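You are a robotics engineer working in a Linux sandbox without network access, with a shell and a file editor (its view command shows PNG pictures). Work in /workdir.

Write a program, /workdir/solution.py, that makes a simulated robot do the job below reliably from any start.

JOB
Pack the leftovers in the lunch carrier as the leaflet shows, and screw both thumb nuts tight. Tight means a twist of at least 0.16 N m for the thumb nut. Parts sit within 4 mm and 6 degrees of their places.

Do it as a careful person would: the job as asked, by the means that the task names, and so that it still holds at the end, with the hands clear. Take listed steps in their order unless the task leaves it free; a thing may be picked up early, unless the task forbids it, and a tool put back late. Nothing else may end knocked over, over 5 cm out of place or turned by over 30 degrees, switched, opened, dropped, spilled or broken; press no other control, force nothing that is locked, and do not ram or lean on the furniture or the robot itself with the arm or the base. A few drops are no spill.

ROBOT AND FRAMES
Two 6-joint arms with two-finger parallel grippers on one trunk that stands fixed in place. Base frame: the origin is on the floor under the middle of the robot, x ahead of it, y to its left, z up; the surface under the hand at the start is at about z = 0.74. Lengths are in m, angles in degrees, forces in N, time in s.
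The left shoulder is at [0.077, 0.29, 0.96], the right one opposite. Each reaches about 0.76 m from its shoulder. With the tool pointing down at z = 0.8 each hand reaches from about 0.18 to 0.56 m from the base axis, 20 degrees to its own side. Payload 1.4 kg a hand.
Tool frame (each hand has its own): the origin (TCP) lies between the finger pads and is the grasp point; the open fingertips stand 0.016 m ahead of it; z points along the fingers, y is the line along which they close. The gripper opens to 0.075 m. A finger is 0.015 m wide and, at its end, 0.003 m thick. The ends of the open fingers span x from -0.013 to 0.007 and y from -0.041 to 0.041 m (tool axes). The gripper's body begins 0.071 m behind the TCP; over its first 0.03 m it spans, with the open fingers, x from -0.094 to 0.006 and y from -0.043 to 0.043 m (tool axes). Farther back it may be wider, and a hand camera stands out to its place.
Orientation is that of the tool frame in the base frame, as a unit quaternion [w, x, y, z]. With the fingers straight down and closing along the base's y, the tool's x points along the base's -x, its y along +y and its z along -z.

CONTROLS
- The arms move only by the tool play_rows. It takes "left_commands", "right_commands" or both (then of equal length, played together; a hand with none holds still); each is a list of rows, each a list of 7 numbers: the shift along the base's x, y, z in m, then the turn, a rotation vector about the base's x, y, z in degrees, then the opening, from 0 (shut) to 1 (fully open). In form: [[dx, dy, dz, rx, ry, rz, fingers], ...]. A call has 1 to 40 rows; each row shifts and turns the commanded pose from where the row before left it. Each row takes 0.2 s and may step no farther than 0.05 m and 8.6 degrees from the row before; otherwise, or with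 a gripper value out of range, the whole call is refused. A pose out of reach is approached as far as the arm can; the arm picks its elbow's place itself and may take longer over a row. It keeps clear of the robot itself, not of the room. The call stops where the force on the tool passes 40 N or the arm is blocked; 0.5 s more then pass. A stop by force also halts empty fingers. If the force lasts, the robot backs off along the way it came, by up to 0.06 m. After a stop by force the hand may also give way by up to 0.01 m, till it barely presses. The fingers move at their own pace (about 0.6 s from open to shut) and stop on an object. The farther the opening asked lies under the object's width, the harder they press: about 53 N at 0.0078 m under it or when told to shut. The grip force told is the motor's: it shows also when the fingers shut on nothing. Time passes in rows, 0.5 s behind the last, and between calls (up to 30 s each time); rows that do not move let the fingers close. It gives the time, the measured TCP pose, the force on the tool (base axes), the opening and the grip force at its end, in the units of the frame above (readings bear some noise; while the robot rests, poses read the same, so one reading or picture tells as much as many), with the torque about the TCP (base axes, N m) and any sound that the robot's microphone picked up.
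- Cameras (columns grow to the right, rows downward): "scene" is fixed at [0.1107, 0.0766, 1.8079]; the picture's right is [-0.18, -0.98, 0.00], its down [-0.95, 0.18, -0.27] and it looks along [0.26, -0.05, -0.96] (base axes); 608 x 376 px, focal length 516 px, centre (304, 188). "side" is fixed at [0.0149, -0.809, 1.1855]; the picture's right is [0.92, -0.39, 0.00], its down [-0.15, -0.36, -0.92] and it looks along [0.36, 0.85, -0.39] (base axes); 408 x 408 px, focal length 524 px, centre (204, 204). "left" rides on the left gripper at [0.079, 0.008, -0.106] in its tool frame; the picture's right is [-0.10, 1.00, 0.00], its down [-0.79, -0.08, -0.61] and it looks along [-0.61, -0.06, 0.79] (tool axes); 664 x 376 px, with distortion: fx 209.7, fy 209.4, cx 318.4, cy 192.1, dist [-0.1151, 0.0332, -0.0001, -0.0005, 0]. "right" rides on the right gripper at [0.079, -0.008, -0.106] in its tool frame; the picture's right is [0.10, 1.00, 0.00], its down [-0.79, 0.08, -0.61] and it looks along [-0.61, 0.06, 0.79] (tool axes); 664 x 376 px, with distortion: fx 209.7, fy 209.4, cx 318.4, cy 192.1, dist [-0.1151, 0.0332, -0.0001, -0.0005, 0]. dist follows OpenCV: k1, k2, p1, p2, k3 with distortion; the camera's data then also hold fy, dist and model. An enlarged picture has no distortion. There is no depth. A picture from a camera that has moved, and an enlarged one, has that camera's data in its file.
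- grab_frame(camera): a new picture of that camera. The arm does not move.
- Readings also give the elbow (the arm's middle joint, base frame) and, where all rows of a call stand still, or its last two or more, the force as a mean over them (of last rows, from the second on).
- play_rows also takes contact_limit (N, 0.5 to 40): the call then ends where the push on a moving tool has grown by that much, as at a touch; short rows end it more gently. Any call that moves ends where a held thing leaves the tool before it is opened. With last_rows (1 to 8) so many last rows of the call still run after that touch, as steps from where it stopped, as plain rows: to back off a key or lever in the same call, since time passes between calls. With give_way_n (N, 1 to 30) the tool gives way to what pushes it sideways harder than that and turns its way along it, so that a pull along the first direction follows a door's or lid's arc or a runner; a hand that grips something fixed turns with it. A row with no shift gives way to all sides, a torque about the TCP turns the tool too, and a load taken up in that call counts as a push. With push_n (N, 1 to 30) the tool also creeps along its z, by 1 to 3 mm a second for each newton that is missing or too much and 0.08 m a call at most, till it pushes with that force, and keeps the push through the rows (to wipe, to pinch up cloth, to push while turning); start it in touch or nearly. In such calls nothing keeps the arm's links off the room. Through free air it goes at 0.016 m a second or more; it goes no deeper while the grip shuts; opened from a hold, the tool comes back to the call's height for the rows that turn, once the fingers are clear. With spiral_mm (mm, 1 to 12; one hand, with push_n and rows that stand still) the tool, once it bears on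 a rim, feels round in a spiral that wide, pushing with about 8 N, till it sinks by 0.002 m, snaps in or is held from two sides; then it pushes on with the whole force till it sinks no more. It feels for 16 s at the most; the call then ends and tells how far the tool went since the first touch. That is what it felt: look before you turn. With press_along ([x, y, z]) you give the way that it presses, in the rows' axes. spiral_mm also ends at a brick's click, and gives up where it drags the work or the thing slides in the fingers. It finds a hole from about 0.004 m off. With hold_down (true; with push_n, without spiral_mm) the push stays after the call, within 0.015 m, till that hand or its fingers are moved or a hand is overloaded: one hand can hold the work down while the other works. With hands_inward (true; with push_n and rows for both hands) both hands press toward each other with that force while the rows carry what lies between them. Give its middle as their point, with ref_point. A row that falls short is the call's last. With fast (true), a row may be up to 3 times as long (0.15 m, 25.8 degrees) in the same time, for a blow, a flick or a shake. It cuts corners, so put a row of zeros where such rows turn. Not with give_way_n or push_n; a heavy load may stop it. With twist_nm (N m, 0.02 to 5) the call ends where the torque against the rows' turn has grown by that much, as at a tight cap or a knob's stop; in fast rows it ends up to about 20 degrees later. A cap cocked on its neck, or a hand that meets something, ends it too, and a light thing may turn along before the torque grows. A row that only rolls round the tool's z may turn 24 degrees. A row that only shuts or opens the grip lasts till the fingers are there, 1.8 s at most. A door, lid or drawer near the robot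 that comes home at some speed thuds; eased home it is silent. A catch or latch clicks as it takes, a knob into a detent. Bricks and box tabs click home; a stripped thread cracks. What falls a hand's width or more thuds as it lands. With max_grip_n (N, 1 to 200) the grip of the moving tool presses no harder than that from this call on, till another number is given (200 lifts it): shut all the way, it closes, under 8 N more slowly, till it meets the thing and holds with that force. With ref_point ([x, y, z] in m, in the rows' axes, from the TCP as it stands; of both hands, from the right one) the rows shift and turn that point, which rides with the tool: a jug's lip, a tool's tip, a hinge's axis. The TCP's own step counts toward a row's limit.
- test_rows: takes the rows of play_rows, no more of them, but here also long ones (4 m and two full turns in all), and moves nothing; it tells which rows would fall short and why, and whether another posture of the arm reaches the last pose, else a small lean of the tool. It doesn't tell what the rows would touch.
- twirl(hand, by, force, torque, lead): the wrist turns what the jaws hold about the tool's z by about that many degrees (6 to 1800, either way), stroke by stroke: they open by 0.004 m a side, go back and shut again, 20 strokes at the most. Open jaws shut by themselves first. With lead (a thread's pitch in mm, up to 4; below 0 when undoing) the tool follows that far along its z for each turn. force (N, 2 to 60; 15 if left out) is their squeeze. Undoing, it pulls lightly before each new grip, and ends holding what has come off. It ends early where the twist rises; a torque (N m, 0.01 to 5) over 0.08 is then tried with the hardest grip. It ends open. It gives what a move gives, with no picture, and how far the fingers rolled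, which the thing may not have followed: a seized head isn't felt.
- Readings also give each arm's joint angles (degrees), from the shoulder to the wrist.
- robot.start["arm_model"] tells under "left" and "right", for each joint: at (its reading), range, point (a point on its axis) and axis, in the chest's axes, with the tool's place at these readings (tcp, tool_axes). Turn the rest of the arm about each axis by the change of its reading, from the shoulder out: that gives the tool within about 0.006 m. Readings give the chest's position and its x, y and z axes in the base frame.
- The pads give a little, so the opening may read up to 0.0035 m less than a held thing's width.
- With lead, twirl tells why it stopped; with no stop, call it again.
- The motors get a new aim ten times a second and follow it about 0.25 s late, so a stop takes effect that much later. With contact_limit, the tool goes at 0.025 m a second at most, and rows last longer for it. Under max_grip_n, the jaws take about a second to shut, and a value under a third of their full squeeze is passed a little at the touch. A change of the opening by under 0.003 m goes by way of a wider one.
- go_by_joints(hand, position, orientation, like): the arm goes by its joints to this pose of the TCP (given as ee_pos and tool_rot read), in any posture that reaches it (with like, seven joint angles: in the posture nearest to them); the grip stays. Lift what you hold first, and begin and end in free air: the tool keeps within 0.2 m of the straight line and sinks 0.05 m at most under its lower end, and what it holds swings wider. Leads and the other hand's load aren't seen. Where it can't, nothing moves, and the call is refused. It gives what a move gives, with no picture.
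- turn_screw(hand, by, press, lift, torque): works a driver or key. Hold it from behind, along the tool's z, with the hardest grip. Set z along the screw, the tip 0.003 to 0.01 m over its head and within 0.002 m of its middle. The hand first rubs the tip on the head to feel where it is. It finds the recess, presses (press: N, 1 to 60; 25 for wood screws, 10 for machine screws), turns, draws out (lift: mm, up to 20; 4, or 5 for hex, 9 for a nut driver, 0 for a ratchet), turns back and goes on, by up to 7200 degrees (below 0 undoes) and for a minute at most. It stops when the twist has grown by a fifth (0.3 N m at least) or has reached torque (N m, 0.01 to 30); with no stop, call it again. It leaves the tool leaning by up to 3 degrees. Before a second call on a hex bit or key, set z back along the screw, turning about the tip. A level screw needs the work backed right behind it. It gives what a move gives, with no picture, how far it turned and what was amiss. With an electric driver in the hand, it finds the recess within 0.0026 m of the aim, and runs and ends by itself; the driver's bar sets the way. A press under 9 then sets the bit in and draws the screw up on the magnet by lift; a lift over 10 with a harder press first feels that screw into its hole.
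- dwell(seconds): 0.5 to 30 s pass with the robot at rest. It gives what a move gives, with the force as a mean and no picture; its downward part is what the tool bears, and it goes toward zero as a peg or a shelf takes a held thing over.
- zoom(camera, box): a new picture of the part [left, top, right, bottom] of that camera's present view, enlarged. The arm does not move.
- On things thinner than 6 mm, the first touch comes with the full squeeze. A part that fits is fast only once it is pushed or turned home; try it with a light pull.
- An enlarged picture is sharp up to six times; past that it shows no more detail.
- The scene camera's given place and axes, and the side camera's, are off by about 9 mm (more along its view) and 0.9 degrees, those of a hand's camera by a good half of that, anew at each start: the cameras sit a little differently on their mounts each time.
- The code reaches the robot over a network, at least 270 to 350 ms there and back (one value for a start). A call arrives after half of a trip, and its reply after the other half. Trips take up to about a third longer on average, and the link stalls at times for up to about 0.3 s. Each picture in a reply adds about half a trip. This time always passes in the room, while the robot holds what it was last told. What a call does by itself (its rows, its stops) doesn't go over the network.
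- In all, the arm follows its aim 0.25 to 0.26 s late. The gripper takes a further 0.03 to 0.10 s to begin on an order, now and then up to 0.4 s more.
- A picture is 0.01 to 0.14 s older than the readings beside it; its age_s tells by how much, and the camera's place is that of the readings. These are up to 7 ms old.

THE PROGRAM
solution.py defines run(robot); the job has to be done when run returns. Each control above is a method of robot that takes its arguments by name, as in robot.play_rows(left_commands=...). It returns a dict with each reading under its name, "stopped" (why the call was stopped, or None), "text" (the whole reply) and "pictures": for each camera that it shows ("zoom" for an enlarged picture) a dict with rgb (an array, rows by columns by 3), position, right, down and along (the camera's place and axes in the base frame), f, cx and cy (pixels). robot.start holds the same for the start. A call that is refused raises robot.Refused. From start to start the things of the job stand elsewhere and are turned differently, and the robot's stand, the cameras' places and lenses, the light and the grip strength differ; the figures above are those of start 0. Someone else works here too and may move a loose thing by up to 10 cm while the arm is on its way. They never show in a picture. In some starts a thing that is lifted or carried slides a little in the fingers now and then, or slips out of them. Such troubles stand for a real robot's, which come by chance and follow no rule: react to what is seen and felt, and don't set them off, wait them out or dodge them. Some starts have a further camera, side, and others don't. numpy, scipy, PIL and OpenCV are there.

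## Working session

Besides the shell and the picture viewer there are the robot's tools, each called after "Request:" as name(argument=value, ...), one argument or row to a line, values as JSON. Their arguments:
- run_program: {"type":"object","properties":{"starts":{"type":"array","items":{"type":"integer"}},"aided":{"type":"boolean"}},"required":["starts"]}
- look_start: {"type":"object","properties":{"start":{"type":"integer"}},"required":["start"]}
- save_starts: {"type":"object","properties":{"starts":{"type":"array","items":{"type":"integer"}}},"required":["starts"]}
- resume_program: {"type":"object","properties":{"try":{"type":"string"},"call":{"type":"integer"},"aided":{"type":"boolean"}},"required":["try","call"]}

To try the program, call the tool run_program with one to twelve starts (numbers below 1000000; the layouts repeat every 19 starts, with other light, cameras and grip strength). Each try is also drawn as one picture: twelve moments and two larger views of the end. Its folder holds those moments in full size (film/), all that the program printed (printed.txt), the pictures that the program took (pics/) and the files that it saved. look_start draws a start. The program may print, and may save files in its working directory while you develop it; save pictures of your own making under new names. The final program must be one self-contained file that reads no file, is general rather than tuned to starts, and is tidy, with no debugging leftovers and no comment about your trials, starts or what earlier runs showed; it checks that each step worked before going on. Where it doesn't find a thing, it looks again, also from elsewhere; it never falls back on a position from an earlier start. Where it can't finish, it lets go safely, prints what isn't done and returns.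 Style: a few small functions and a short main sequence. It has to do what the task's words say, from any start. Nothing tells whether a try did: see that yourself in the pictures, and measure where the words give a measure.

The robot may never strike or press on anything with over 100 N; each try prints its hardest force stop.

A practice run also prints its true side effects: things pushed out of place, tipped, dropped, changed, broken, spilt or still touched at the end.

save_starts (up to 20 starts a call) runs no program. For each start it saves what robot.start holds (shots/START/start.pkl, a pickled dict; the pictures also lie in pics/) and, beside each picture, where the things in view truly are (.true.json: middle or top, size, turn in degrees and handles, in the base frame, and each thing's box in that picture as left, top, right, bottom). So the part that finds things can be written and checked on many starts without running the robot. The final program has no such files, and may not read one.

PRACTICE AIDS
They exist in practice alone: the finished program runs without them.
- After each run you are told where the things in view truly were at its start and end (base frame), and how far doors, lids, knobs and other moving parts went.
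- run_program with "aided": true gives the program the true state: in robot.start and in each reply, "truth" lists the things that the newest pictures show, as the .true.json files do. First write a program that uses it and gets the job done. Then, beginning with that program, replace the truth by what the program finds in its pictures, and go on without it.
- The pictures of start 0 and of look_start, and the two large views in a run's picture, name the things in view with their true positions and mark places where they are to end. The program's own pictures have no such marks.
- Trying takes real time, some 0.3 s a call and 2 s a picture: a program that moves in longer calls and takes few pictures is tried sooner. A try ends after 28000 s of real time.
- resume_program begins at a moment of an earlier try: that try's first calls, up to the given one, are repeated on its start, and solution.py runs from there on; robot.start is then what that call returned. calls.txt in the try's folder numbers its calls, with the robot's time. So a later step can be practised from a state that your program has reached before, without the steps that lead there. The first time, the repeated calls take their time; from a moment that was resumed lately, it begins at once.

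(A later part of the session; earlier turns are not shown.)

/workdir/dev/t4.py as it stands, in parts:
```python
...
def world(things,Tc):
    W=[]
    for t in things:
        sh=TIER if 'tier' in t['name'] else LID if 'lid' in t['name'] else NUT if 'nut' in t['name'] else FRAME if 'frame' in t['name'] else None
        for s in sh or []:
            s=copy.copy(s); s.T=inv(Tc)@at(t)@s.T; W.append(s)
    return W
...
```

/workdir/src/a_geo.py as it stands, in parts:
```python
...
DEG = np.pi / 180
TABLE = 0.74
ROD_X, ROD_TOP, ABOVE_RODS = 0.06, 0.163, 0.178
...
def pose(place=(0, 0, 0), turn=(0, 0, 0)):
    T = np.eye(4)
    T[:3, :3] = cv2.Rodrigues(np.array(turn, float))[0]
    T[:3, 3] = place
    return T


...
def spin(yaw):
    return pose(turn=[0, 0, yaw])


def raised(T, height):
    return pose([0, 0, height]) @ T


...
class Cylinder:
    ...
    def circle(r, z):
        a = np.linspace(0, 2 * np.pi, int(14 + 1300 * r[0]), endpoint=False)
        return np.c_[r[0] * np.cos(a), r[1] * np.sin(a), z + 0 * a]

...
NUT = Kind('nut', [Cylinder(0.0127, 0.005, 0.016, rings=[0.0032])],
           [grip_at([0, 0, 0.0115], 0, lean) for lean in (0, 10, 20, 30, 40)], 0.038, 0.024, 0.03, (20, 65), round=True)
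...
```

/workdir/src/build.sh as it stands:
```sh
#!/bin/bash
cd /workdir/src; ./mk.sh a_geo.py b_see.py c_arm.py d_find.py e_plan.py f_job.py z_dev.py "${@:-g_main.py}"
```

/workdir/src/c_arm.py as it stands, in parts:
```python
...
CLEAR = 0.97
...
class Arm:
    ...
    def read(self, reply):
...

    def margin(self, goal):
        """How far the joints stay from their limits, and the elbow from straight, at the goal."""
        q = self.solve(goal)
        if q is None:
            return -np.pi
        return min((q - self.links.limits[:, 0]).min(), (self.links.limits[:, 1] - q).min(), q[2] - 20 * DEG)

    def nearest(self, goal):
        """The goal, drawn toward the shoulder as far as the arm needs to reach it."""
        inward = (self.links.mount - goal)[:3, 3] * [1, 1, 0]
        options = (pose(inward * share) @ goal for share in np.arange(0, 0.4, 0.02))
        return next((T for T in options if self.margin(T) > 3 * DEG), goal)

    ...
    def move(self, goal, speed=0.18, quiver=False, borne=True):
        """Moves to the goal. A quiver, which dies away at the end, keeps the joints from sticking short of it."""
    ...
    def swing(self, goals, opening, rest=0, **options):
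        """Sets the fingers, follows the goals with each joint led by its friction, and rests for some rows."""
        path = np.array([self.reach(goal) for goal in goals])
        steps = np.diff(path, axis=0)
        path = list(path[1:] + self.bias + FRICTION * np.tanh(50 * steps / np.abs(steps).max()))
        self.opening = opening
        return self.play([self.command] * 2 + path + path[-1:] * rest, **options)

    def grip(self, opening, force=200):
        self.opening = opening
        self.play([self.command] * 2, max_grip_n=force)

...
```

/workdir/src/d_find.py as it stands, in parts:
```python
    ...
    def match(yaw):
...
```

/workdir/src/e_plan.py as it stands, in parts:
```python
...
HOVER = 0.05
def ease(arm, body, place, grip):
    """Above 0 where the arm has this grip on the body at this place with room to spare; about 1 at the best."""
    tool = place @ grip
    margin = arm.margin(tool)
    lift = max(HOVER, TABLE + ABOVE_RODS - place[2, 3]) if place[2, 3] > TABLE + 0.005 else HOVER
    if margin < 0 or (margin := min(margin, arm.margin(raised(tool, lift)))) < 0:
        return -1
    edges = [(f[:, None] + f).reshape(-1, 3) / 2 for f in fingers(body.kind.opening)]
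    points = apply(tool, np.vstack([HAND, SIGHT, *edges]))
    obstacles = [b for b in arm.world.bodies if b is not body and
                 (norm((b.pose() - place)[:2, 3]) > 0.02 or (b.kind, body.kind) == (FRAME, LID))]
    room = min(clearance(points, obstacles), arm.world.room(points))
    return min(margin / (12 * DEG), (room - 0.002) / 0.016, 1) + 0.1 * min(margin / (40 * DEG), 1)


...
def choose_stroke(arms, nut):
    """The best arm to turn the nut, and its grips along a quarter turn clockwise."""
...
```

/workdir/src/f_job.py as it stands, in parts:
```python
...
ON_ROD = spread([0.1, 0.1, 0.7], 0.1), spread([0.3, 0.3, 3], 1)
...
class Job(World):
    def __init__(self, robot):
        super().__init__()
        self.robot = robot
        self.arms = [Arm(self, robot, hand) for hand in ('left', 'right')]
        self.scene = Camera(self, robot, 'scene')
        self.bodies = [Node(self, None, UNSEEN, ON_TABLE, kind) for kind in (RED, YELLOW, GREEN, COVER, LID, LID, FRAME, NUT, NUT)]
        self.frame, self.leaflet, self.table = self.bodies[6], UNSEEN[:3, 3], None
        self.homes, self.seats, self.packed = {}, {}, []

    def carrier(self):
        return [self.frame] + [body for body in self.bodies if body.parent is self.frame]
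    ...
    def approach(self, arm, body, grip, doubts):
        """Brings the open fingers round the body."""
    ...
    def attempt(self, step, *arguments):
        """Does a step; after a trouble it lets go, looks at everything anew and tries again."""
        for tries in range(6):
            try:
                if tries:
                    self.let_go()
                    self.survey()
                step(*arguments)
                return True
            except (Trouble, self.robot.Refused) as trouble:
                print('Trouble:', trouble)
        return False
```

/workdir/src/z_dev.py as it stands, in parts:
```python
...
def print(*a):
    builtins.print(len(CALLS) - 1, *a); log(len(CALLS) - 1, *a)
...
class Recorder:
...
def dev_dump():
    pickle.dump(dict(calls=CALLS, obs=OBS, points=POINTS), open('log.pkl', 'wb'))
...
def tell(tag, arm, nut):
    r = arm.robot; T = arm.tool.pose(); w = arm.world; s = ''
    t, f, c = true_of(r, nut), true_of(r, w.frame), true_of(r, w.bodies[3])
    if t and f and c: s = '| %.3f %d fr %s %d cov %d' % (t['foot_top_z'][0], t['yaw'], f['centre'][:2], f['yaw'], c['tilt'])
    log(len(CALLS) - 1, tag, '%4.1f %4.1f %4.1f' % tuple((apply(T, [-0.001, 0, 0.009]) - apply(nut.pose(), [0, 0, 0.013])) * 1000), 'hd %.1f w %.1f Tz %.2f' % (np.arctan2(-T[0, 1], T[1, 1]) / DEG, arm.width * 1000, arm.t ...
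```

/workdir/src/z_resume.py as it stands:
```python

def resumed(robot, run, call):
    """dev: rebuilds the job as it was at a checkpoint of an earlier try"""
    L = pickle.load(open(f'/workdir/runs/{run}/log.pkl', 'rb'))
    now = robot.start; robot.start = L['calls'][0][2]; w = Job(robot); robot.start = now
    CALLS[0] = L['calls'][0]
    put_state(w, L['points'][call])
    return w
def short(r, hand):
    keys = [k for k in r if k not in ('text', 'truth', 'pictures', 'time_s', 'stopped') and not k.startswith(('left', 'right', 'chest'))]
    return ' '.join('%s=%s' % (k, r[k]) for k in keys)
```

```bash
cd /workdir/src; python3 - <<'E'
s=open('e_plan.py').read()
old=s[s.index("    tool = place @ grip\n"):s.index("    edges = [(f[:, None]")]
new='''    tool = place @ grip
    margin = arm.margin(tool, 32 * DEG)
    lift = max(HOVER, TABLE + ABOVE_RODS - place[2, 3]) if place[2, 3] > TABLE + 0.005 else HOVER
    if margin < 0 or (margin := min(margin, arm.margin(raised(tool, lift)))) < 0:
        return -1
    if arm.margin(arm.nearest(raised(tool, CLEAR - tool[2, 3]))) < 3 * DEG:
        return -1
'''
s=s.replace(old,new)
s=s.replace('''    return min(margin / (12 * DEG), (room - 0.002) / 0.016, 1) + 0.1 * min(margin / (40 * DEG), 1)
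''','''    score = min(margin / (12 * DEG), (room - 0.002) / 0.016, 1) + 0.1 * min(margin / (40 * DEG), 1)
    return score * arm.world.random.uniform(1 - arm.world.waver, 1)
''')
open('e_plan.py','w').write(s)
s=open('c_arm.py').read()
s=s.replace('''    def margin(self, goal):
        """How far the joints stay from their limits, and the elbow from straight, at the goal."""''','''    def margin(self, goal, bend=20 * DEG):
        """How far the joints stay from their limits, and the elbow from its least bend, at the goal."""''').replace("q[2] - 20 * DEG)","q[2] - bend)")
open('c_arm.py','w').write(s)
s=open('f_job.py').read()
s=s.replace('''        self.homes, self.seats, self.packed = {}, {}, []
''','''        self.homes, self.seats, self.packed = {}, {}, []
        self.random, self.waver = np.random.default_rng(0), 0
''')
s=s.replace('''        """Does a step; after a trouble it lets go, looks at everything anew and tries again."""
        for tries in range(6):
            try:
''','''        """Does a step; after a trouble it lets go, looks at everything anew and tries again, with ever more varied grips."""
        for tries, self.waver in enumerate((0, 0, 0.2, 0.4, 0.5, 0.6, 0.6)):
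            try:
''')
open('f_job.py','w').write(s)
E
cat > x6.py <<'E'

def steps(arm, nut, grip, start, angles, opening, tag):
    a = start
    for d in angles:
        arm.swing([nut.pose() @ spin(-x * DEG) @ grip for x in (a, a + d)], opening, rest=8); a += d
        tell('%s%5.1f' % (tag, a), arm, nut)
        if tag == 'T' and arm.twist > 0.5: break
    return a

def run(robot):
    robot = Recorder(robot)
    job = resumed(robot, '015_start14', 390)
    try:
        for number in (1, 0, 1):
            job.attempt(job.screw, number)
        for nut in job.packed[-2:]:
            arm, grips = choose_stroke(job.arms, nut)
            g = grips[12]
            job.approach(arm, nut, g, ON_ROD)
            a = steps(arm, nut, g, 0, [1.5] * 3 + [-1.5] * 3, NUT.opening, 'F')
            arm.grip(0, 45); tell('gripped', arm, nut)
            a = steps(arm, nut, g, a, [-1] * 8, 0, 'U')
            a = steps(arm, nut, g, a, [1.5] * 14, 0, 'T')
            a = steps(arm, nut, g, a, [-1] * 12, 0, 'U')
            arm.grip(NUT.opening); arm.move(arm.nearest(raised(arm.tool.pose(), HOVER)), 0.08)
    finally:
        dev_dump()
E
./build.sh z_resume.py x6.py; cat ../dev/pl.sh; cd ../dev; (nohup bash pl.sh > ../tmp/pl.txt 2>&1 &)
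```

```text
#!/bin/bash
cd /workdir/dev
for a in "0 1 2 3 4 5 6 7 8" "9 10 11 12 13 14 15 16 17 18"; do (OMP_NUM_THREADS=1 python3 plan.py $a 2>&1 | cut -c1-260 > /workdir/tmp/p_${a%% *}.txt) & done; wait; cat /workdir/tmp/p_{0,9}.txt
```

Request:
resume_program(
  try="015_start14",
  call=390,
  aided=true,
)

```text
start 14: the program ran to its end; ended at 1786 s after 187 calls; force stops 0; side effects: none; picture: runs/020_start14/film.png
truly, at the start (base frame, m): carrier frame middle [0.464, -0.01, 0.821], turned -90.0 degrees; fried rice tier middle [0.414, 0.397, 0.762], turned -20.0 degrees; chicken tier middle [0.482, 0.173, 0.762], turned -93.0 degrees; broccoli tier middle [0.341, 0.164, 0.762], turned -94.0 degrees; inner lid middle [0.339, -0.158, 0.747], turned -89.0 degrees; inner lid middle [0.363, -0.28, 0.747], turned -91.0 degrees; carrier cover middle [0.479, -0.187, 0.762], turned -89.0 degrees; thumb nut middle [0.349, -0.013, 0.748], turned 38.0 degrees; thumb nut middle [0.426, 0.281, 0.748], turned 5.0 degrees; carrier leaflet middle [0.608, -0.01, 0.888], turned -90.0 degrees
truly, at the end (base frame, m): carrier frame middle [0.463, -0.01, 0.821], turned -93.0 degrees; fried rice tier middle [0.464, -0.01, 0.771], turned -93.0 degrees; chicken tier middle [0.464, -0.011, 0.817], turned -93.0 degrees; broccoli tier middle [0.463, -0.01, 0.862], turned -93.0 degrees; inner lid middle [0.463, -0.01, 0.788], turned -77.0 degrees; inner lid middle [0.463, -0.011, 0.833], turned -34.0 degrees; carrier cover middle [0.463, -0.011, 0.906], turned -93.0 degrees; thumb nut middle [0.461, -0.07, 0.897], turned 33.0 degrees; thumb nut middle [0.466, 0.05, 0.897], turned 76.0 degrees; carrier leaflet middle [0.608, -0.01, 0.888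], turned -90.0 degrees; short log middle [0.404, -0.63, 0.754], turned -3.0 degrees; window log middle [0.334, -0.76, 0.754], turned -92.0 degrees; door log middle [0.394, -0.76, 0.754], turned -87.0 degrees; window log middle [0.459, -0.76, 0.754], turned -88.0 degrees
```

```bash
cd /workdir; grep -n 'screw\| end ' runs/020_start14/notes.txt | cut -c1-120; sed -n '/ F  1.5/,$p' runs/020_start14/notes.txt | awk '{print}' | cut -c1-100 | sed 's/fr \[.*\] //; s/cov 0//' ; cat tmp/pl.txt
```

```text
1:screw left 30
35: 46 1330s end -1.0  m 82 58 58 | z 0.888 t 0 xy [ 2 60] y 71 est 0.8879 t 0.4 w 38.0
36:screw right 30
53: 77 1454s end 0.3   m 81 65 | z 0.889 t 0 xy [ -3 -60] y 21 est 0.8882 t 0.4 w 38.1
54:screw left 30
58: 90 1494s end -1.1  m 80 56 57 | z 0.888 t 0 xy [ 2 60] y 70 est 0.8877 t 0.5 w 37.8
101 F  1.5 -1.1  1.1 -1.7 hd 56.9 w 38.1 Tz 0.06 | 0.889 20 -92  
102 F  3.0 -1.6  1.9 -1.3 hd 55.6 w 38.1 Tz 0.11 | 0.889 20 -92  
103 F  4.5 -1.7  1.8 -0.8 hd 54.0 w 38.1 Tz 0.07 | 0.889 20 -92  
104 F  3.0 -0.8 -0.2 -0.5 hd 55.9 w 38.1 Tz -0.01 | 0.889 20 -92  
105 F  1.5  2.2 -0.0  0.4 hd 57.2 w 38.1 Tz -0.04 | 0.889 20 -92  
106 F  0.0  2.5 -0.6  0.7 hd 58.3 w 38.1 Tz -0.06 | 0.889 20 -92  
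107 gripped  1.7 -0.1  0.7 hd 58.6 w 24.8 Tz -0.04 | 0.889 21 -92  
108 U -1.0  1.8  0.2  1.0 hd 59.2 w 24.8 Tz -0.13 | 0.889 21 -92  
109 U -2.0  1.6 -0.1  0.7 hd 59.7 w 24.8 Tz -0.10 | 0.889 22 -92  
110 U -3.0  1.7  0.1  0.7 hd 60.8 w 24.7 Tz -0.16 | 0.889 23 -92  
111 U -4.0  1.8  0.0  0.8 hd 61.7 w 24.8 Tz -0.13 | 0.889 23 -92  
112 U -5.0  1.7  0.2  1.0 hd 62.7 w 24.7 Tz -0.14 | 0.889 24 -92  
113 U -6.0  1.8 -0.1  0.8 hd 63.8 w 24.7 Tz -0.19 | 0.889 26 -92  
114 U -7.0  1.7  0.2  0.7 hd 64.8 w 24.7 Tz -0.13 | 0.889 27 -92  
115 U -8.0  1.7  0.1  0.8 hd 65.6 w 24.7 Tz -0.13 | 0.889 27 -92  
116 T -6.5  0.3  1.9  1.1 hd 65.1 w 24.7 Tz 0.14 | 0.889 27 -92  
117 T -5.0  0.3  1.9  1.1 hd 63.8 w 24.7 Tz 0.12 | 0.889 26 -92  
118 T -3.5  0.4  1.8  1.0 hd 62.7 w 24.7 Tz 0.15 | 0.889 25 -92  
119 T -2.0  0.4  2.2  1.3 hd 61.1 w 24.7 Tz 0.17 | 0.889 24 -92  
120 T -0.5  0.6  2.0  1.4 hd 59.6 w 24.7 Tz 0.15 | 0.889 22 -92  
121 T  1.0  0.2  2.2  1.2 hd 58.1 w 24.7 Tz 0.18 | 0.889 21 -92  
122 T  2.5  0.3  2.0  1.4 hd 56.9 w 24.6 Tz 0.20 | 0.889 20 -92  
123 T  4.0  0.3  2.1  1.3 hd 55.4 w 24.6 Tz 0.25 | 0.889 20 -92  
124 T  5.5 -0.0  2.0  1.3 hd 53.6 w 24.3 Tz 0.21 | 0.889 20 -93  
125 T  7.0 -0.3  1.7  1.1 hd 51.8 w 24.4 Tz 0.16 | 0.889 20 -93  
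126 T  8.5 -0.2  2.2  1.6 hd 50.6 w 24.0 Tz 0.20 | 0.889 20 -93  
127 T 10.0  0.0  1.9  1.6 hd 48.8 w 23.8 Tz 0.11 | 0.889 20 -93  
128 T 11.5  0.3  2.5  1.6 hd 46.5 w 23.8 Tz -0.01 | 0.889 20 -93  
129 T 13.0  0.1  2.6  1.3 hd 45.8 w 23.4 Tz 0.11 | 0.889 20 -93  
130 U 12.0  1.2  0.5  0.7 hd 46.2 w 23.4 Tz -0.11 | 0.889 21 -93  
131 U 11.0  1.5  0.6  1.1 hd 47.1 w 23.4 Tz -0.20 | 0.889 22 -93  
132 U 10.0  1.3  0.4  0.6 hd 47.8 w 23.4 Tz -0.21 | 0.889 23 -93  
133 U  9.0  1.6  0.4  0.9 hd 49.0 w 23.4 Tz -0.19 | 0.889 24 -93  
134 U  8.0  1.3  0.7  0.9 hd 50.0 w 23.4 Tz -0.15 | 0.889 25 -93  
135 U  7.0  1.2  1.2  0.6 hd 51.0 w 23.4 Tz -0.22 | 0.889 26 -93  
136 U  6.0  1.5  0.4  0.7 hd 51.7 w 23.3 Tz -0.14 | 0.889 27 -93  
137 U  5.0  1.4  0.6  1.0 hd 52.8 w 23.3 Tz -0.13 | 0.889 28 -93  
138 U  4.0  1.4  0.4  1.1 hd 53.9 w 23.3 Tz -0.15 | 0.889 29 -93  
139 U  3.0  1.4  0.8  0.8 hd 55.1 w 23.3 Tz -0.16 | 0.889 30 -93  
140 U  2.0  1.6  0.3  0.9 hd 55.7 w 23.3 Tz -0.18 | 0.889 31 -93  
141 U  1.0  1.4  0.4  0.7 hd 57.2 w 23.3 Tz -0.16 | 0.889 32 -92  
152 1683s at grip   err  -2.3   0.5   0.5 r -0.1 -0.5  0.4 m 61 80 61 | z 0.888 t 0 xy [ 2 60] y 70 
153 F  1.5  1.2  0.1  0.4 hd -48.2 w 37.8 Tz 0.08 | 0.888 70 -92  
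154 F  3.0  2.1  0.3  0.5 hd -49.4 w 37.8 Tz 0.04 | 0.888 70 -92  
155 F  4.5  2.6 -0.4  1.0 hd -51.1 w 37.8 Tz 0.05 | 0.888 70 -92  
156 F  3.0  1.4 -1.2 -0.5 hd -49.1 w 37.8 Tz -0.01 | 0.888 70 -92  
157 F  1.5  0.1 -2.2  0.1 hd -48.0 w 37.8 Tz -0.08 | 0.888 70 -92  
158 F  0.0 -0.1 -2.1  0.0 hd -46.8 w 37.8 Tz -0.02 | 0.888 70 -92  
159 gripped  0.8 -1.2 -0.4 hd -46.1 w 23.8 Tz -0.05 | 0.888 70 -92  
160 U -1.0  0.8 -1.5  0.2 hd -45.4 w 23.6 Tz -0.02 | 0.888 70 -92  
161 U -2.0  0.7 -1.5  0.1 hd -44.9 w 23.6 Tz -0.03 | 0.888 70 -93  
162 U -3.0  0.7 -1.4 -0.1 hd -44.3 w 23.3 Tz -0.12 | 0.888 70 -92  
163 U -4.0  0.8 -1.1 -0.3 hd -43.3 w 23.3 Tz -0.19 | 0.888 71 -92  
164 U -5.0  0.7 -1.5 -0.1 hd -42.6 w 23.3 Tz -0.16 | 0.888 71 -92  
165 U -6.0  1.0 -1.4 -0.0 hd -41.6 w 23.3 Tz -0.22 | 0.888 72 -92  
166 U -7.0  0.9 -1.5  0.1 hd -40.6 w 23.3 Tz -0.19 | 0.888 72 -92  
167 U -8.0  0.9 -1.3  0.0 hd -39.4 w 23.3 Tz -0.22 | 0.888 74 -92  
168 T -6.5  2.1  0.6 -0.3 hd -39.6 w 23.3 Tz 0.17 | 0.888 73 -92  
169 T -5.0  1.9  0.4 -0.5 hd -40.5 w 23.3 Tz 0.31 | 0.888 73 -92  
170 T -3.5  2.1  0.6 -0.2 hd -41.7 w 23.3 Tz 0.27 | 0.888 72 -92  
171 T -2.0  2.0  0.8 -0.6 hd -43.0 w 23.3 Tz 0.28 | 0.888 70 -93  
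172 T -0.5  2.0  0.6 -0.5 hd -44.0 w 23.3 Tz 0.47 | 0.888 70 -93  
173 T  1.0  2.1  0.7 -0.5 hd -44.7 w 23.3 Tz 0.62 | 0.888 69 -93  
174 U  0.0  0.9 -1.4  0.3 hd -45.0 w 23.3 Tz 0.18 | 0.888 69 -93  
175 U -1.0  1.0 -1.3  0.3 hd -44.8 w 23.3 Tz 0.08 | 0.888 69 -93  
176 U -2.0  0.8 -1.4  0.2 hd -44.5 w 23.3 Tz -0.07 | 0.888 70 -93  
177 U -3.0  0.9 -1.5 -0.0 hd -43.9 w 23.3 Tz -0.17 | 0.888 70 -93  
178 U -4.0  1.1 -1.2  0.3 hd -43.1 w 23.3 Tz -0.19 | 0.888 71 -93  
179 U -5.0  1.0 -1.2  0.2 hd -41.9 w 23.3 Tz -0.20 | 0.888 71 -93  
180 U -6.0  1.0 -1.0  0.2 hd -41.3 w 23.3 Tz -0.25 | 0.888 72 -93  
181 U -7.0  0.9 -1.4  0.2 hd -40.5 w 23.3 Tz -0.22 | 0.888 73 -93  
182 U -8.0  1.0 -1.2  0.1 hd -39.6 w 23.3 Tz -0.24 | 0.888 73 -93  
183 U -9.0  1.0 -1.1  0.1 hd -38.5 w 23.3 Tz -0.19 | 0.888 74 -93  
184 U-10.0  0.9 -1.2  0.1 hd -37.6 w 23.3 Tz -0.18 | 0.888 75 -93  
185 U-11.0  1.2 -1.1  0.1 hd -36.5 w 23.3 Tz -0.29 | 0.888 76 -93  
 0 c33 r:l20/11,10 l:r30/11,8 y:l20/9,10 l:r30/11,10 g:l20/11,10 c:r30/11,10 n:l20/9,7 n:r20/11,8 S:l30 h0/0.6 S:r30 h90/0.6 31s
 1 c33 r:l30/10,10 l:r30/11,8 y:l30/11,10 l:r30/11,10 g:l30/10,10 c:r30/10,10 n:l20/11,7 n:r20/11,7 S:l30 h-1/0.6 S:r30 h89/0.6 34s
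 2 c27 r:l20/10,10 l:l30/11,8 y:l20/10,10 l:r30/11,10 g:l20/10,10 c:r40/11,10 n:l20/11,8 [nut>0.35,-0.02 l0] n:r30/11,7 S:l30 h0/0.6 S:r30 h91/0.6 36s
 3 c-180 [lid>0.39,-0.24 r10] [fra>0.44,0.00 l20] r:l20/11,10 l:r30/11,8 y:l20/10,10 l:r30/11,10 g:l20/10,10 c:r30/10,10 n:l30/10,7 [nut>0.35,-0.08 l10] n:r20/10,8 S:l30 h-14/0.6 S:r30 h105/0.6 53s
 4 c33 r:l20/11,10 l:r30/11,8 y:l20/9,10 l:r30/11,10 g:l20/10,10 c:r30/10,10 n:l40/4,7 n:r20/11,8 S:l30 h0/0.6 S:r30 h90/0.6 26s
 5 c33 r:l20/11,10 l:r30/11,8 y:l20/8,10 l:r30/11,10 g:l20/10,10 c:r30/10,10 n:l20/11,7 n:r20/11,8 S:l30 h0/0.6 S:r30 h90/0.6 39s
 6 c18 [nut>0.37,-0.05 r0] [fra>0.47,0.00 l20] r:l20/10,10 l:r30/11,8 y:l20/10,10 l:r30/11,10 g:l20/11,10 c:r40/10,10 n:l20/11,7 n:r20/11,7 S:l30 h0/0.6 S:r30 h90/0.6 48s
 7 c1 [fra>0.48,0.01 l20] r:l20/11,10 l:l30/10,8 y:l20/10,10 l:r30/11,10 g:l20/11,10 c:r40/10,10 n:l20/11,7 n:r20/11,7 S:l30 h0/0.6 S:r30 h90/0.6 41s
 8 c33 r:l20/11,10 l:r30/11,8 y:l20/11,10 l:r30/11,10 g:l20/10,10 c:r30/10,10 n:l20/11,7 n:r20/11,8 S:l30 h0/0.6 S:r30 h90/0.6 33s
 9 c9 [nut>0.37,-0.01 r0] [fra>0.48,0.00 l20] r:l30/11,10 l:l30/11,8 y:l30/11,10 l:r30/11,10 g:l30/10,10 c:r40/10,10 n:l20/11,7 n:r20/9,7 S:l30 h0/0.6 S:r30 h90/0.6 49s
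10 c35 r:l20/11,10 l:l30/11,8 y:l20/11,10 l:r30/11,10 g:l20/10,10 c:r30/10,10 n:l20/11,8 [nut>0.34,-0.06 l10] n:r20/11,7 S:l30 h0/0.6 S:r30 h91/0.6 35s
11 c-180 [nut>0.40,0.04 l10] [fra>0.50,0.00 l20] r:l30/11,10 l:l30/11,8 y:l30/6,10 l:r30/11,10 g:l30/10,10 c:r40/10,10 n:l30/11,7 n:r30/10,7 S:l30 h0/0.6 S:r30 h90/0.6 51s
12 c-180 [fra>0.40,0.04 l20] r:l20/10,10 l:l20/11,8 y:l20/10,10 l:r30/11,10 g:l20/10,10 c:r30/11,10 n:l10/11,8 n:r40/9,7 S:l30 h0/0.6 S:r30 h105/0.6 37s
13 c30 [red>0.38,-0.08 l10] r:r20/11,10 l:l30/10,8 y:l30/11,10 l:r30/11,10 g:r20/10,10 c:r30/10,10 n:l20/11,7 n:r20/11,7 S:l30 h-4/0.6 S:r30 h85/0.6 32s
14 c33 r:l20/11,10 l:r30/11,8 y:l20/11,10 l:r30/11,10 g:l20/10,10 c:r30/10,10 n:l20/11,7 [nut>0.35,-0.08 l10] n:r20/11,8 S:l30 h0/0.6 S:r30 h90/0.6 44s
15 c33 r:l20/10,10 l:r30/11,8 y:l20/11,10 l:r30/11,10 g:l20/10,10 c:r30/10,10 n:l30/10,7 [nut>0.34,-0.07 l10] n:r20/11,8 S:l30 h0/0.6 S:r30 h90/0.6 37s
16 c32 [red>0.30,0.28 l20] r:l30/10,10 l:r30/10,8 y:l30/10,10 l:r30/10,10 g:r20/11,10 c:r30/10,10 n:l20/11,7 n:r20/11,8 S:l30 h-3/0.6 S:r30 h102/0.6 34s
17 c-180 [fra>0.48,0.00 l20] r:l30/11,10 l:r30/11,8 y:l30/10,10 l:r30/11,10 g:l30/10,10 c:r40/10,10 n:l20/11,7 n:r20/11,7 S:l30 h0/0.6 S:r30 h90/0.6 39s
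18 c33 r:l20/11,10 l:r30/11,8 y:l20/11,10 l:r30/11,10 g:l20/10,10 c:r30/10,10 n:l20/11,7 [nut>0.34,-0.07 l10] n:r20/11,8 S:l30 h0/0.6 S:r30 h90/0.6 35s
```

```bash
cd /workdir/dev; cat > nutprof.py <<'E'
import re,sys,glob,numpy as np,cv2
runs=sys.argv[1:]
img=np.full((900,1400,3),255,np.uint8)
def px(a,t): return int((a-1500)/1000*1300+50),int(800-t*1400)
for t in np.arange(0,.55,.1): cv2.line(img,px(1500,t),px(2500,t),(200,200,200)); cv2.putText(img,'%.1f'%t,(5,px(0,t)[1]),0,.5,0)
for a in range(1530,2500,90): cv2.line(img,px(a,0),px(a,.55),(200,200,200) if a!=2160 else 0); cv2.putText(img,str(a),(px(a,0)[0]-20,830),0,.5,0)
for r in runs:
    L=open(f'/workdir/runs/{r}/notes.txt').read().split('## ')
    cum={};last={};k=0
    for b in L:
        if 'screw' not in b: continue
        n=[0,1,0,1][k]; k+=1
        g=re.search(r'at grip.*\| z (\S+).* y (\S+)',b)
        if n not in cum: cum[n]=0; last[n]=None; y0=int(g[2])
        for l in b.split('\n'):
            m=re.match(r'\d+ (fwd|c).*Tz (\S+) \| (\S+) (\S+) fr .*\] (\S+) cov (\S+)',l)
            if not m: continue
            y=int(m[4])-int(m[5])
            if last[n] is None: last[n]=y0-int(m[5])
            cum[n]+=(last[n]-y+20)%360-20; last[n]=y
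            if 'STOP' not in l and cum[n]>1500: cv2.circle(img,px(cum[n],float(m[2])),4 if m[1]=='fwd' else 2,[(255,0,0),(0,0,255)][n],-1)
    print(r,cum)
cv2.imwrite('/workdir/tmp/a.png',img)
E
python3 nutprof.py 019_start{0,2,4,13,5,6,16,18}
```

```text
019_start0 {0: 2158, 1: 2394}
019_start2 {0: 2160, 1: 2408}
019_start4 {0: 2159, 1: 2400}
019_start13 {0: 2159, 1: 2405}
019_start5 {0: 2159, 1: 2394}
019_start6 {0: 2163, 1: 2410}
019_start16 {0: 2159, 1: 2410}
019_start18 {0: 2159, 1: 2401}
```

View /workdir/tmp/a.png

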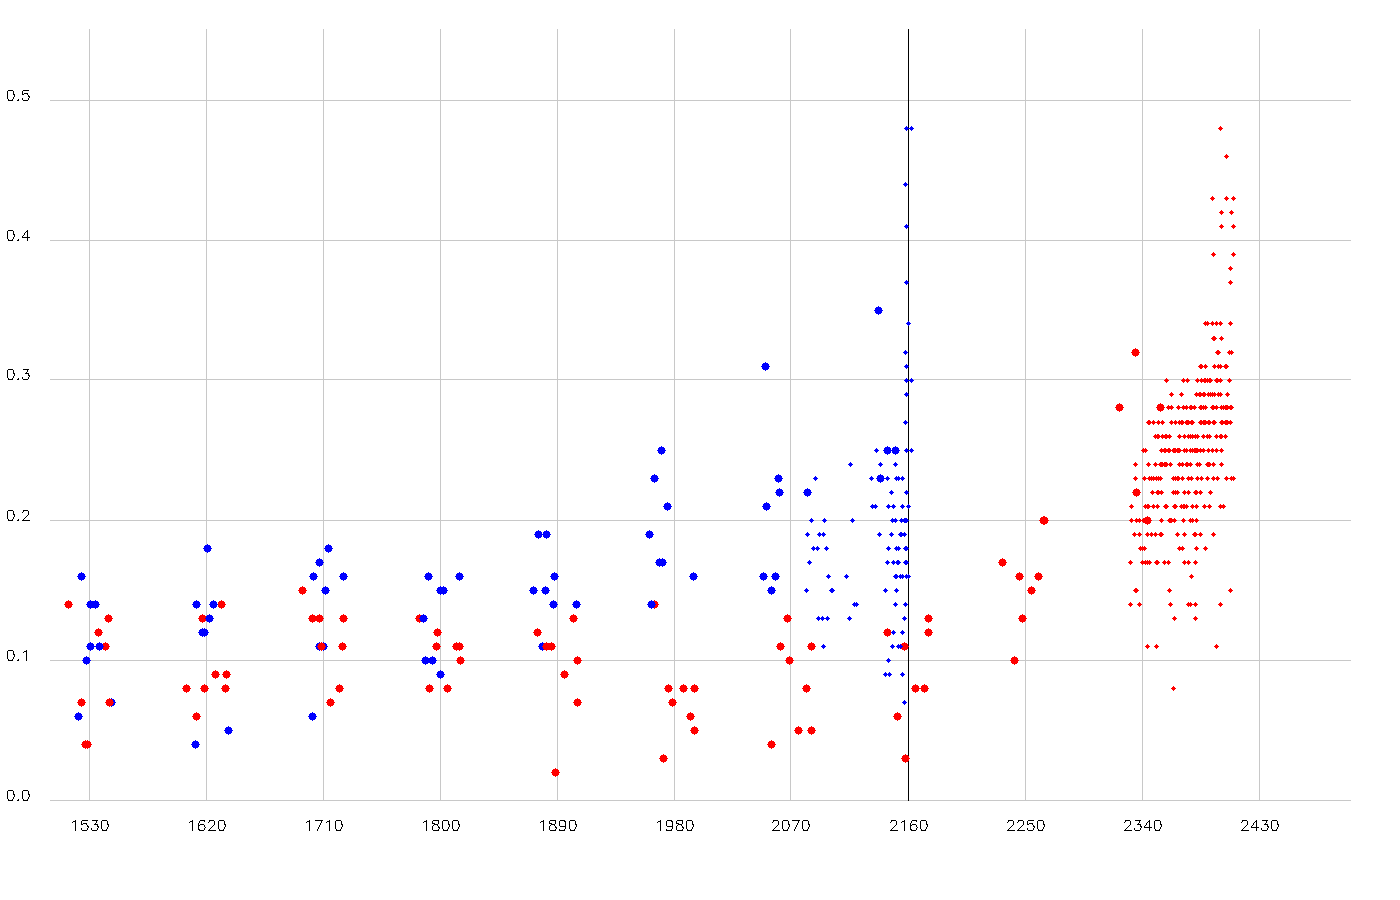

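```bash
cd /workdir/runs; ls; for d in 01[0-7]*; do echo $d $(grep -c 'fwd' $d/notes.txt 2>/dev/null) $(grep -h '^screw' $d/notes.txt 2>/dev/null | tr '\n' ';'); done; cat ../src/x4.py; ls ../tmp | head -40
```

```text
002_start0
003_start0
004_start0
004_start4
004_start8
005_start2
006_start0
007_start0
007_start8
008_start1
008_start10
008_start11
008_start12
008_start13
008_start15
008_start2
008_start3
009_start10
010_start10
010_start4
011_start10
011_start17
011_start4
012_start0
012_start10
012_start12
012_start17
012_start2
012_start4
013_start17
014_start17
015_start0
015_start12
015_start13
015_start14
015_start2
015_start3
015_start4
015_start9
016_start0
017_start14
018_start14
019_start0
019_start12
019_start13
019_start16
019_start18
019_start2
019_start4
019_start5
019_start6
019_start7
020_start14
010_start10
010_start4
011_start10
011_start17
011_start4
012_start0 0
012_start10 0
012_start12 0
012_start17 0
012_start2 0
012_start4 0
013_start17 1
014_start17 20
015_start0 0
015_start12 0
015_start13 0
015_start14 49 screw right 30;screw left 30;screw right 30;
015_start2 0
015_start3 49 screw right 30;screw left 30;screw right 30;
015_start4 0
015_start9 50 screw right 30;screw left 30;screw right 30;
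016_start0
017_start14 9
BAND = np.array([0.46, 0.95, 0.65, 0.65, 0.56, 0.75]) * DEG
def arc(arm, at, h0, h1, step=7.5):
    path = np.array([arm.solve(tool_pose(at, h)) for h in np.linspace(h0, h1, int(abs(h1 - h0) / DEG / step) + 2)])
    return path[1:] + arm.bias + BAND * np.tanh(np.diff(path, axis=0) / (0.1 * DEG)), path[-1]
def tell(tag, arm, nut, at):
    r = arm.robot; t = min([t for t in r.truth if t['name'] == 'thumb nut'], key=lambda t: norm(np.array(t['centre']) - at)); f = [t for t in r.truth if t['name'] == 'carrier frame'][0]
    T = arm.tool.pose()
    log(len(CALLS) - 1, tag, 'tcp', np.round((T[:3, 3] - at) * 1000, 1), 'tilt %.1f hd %.0f' % (180 - tilt_of(T) / DEG, np.arctan2(-T[0, 1], T[1, 1]) / DEG), 'w %.1f' % (arm.width * 1000), '| nut', t['foot_top_z'][0], t['yaw'], t['tilt'], 'fr', f['centre'][:2], f['yaw'], short(r.last, arm.hand))
def run(robot):
    robot = Recorder(robot)
    try:
        job = resumed(robot, RUN, CALL)
        arm = next(a for a in job.arms if a.load); nut = arm.load
        seat = max((pose([x, 0, 0.1495]) for x in (-ROD_X, ROD_X)), key=lambda T: arm.side * (job.frame.pose() @ T)[1, 3])
        seat = seat @ spin(yaw_of(inv(job.frame.pose()) @ nut.pose()))
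        job.align(arm, nut, seat, 0.021, 0.001)
        arm.move(raised(job.frame.pose() @ seat, -0.002) @ inv(nut.offset()), 0.015, quiver=True)
        job.look(arm, nut, job.carrier()); note('on', arm, nut, error=inv(job.frame.pose() @ seat) @ nut.pose())
        arm.load = None
        T = arm.tool.pose(); h = np.arctan2(-T[0, 1], T[1, 1])
        hi, lo = (75 * DEG, -45 * DEG) if arm.side > 0 else (45 * DEG, -75 * DEG)
        z = T[2, 3] - 0.003
        for k in range(24):
            at = np.r_[(job.frame.pose() @ seat)[:2, 3], z]
            if h - lo > 10 * DEG:
                path, end = arc(arm, at, h, lo)
                try: arm.play(path, twist_nm=0.1, max_grip_n=15); h = lo
                except Trouble:
                    tell('stop', arm, nut, at); T = arm.tool.pose(); h = np.arctan2(-T[0, 1], T[1, 1]); break
                tell('fwd ', arm, nut, at)
            arm.grip(0.04)
            z = max(z - 0.0003, TABLE + 0.1495 + 0.0205); at[2] = z
            path, end = arc(arm, at, h, hi); arm.play(path); h = hi
            arm.bias = arm.bias + 0.5 * (end - arm.links.q)
            tell('back', arm, nut, at)
            if k % 4 == 0:
                nut.attach(job.frame, inv(job.frame.pose()) @ pose([*at[:2], z - 0.0205]), spread([0.3, 0.3, 3], 0.3))
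                job.frame.forget(1, spread([1, 1, 0], [0, 0, 0.5]))
                job.observe(arm.shoot(job.carrier()), job.carrier()); tell('seen %.4f' % nut.pose()[2, 3], arm, nut, at)
            arm.grip(0, max_grip_n=15)
    except Trouble as e: print('TROUBLE', e)
    finally: dev_dump()
a.png
b.png
camposes.pkl
m0.png
m1.png
m2.png
mont.py
moves.txt
notes.txt
p1
p2
p_0.txt
p_10.txt
p_15.txt
p_5.txt
p_9.txt
pl.txt
```

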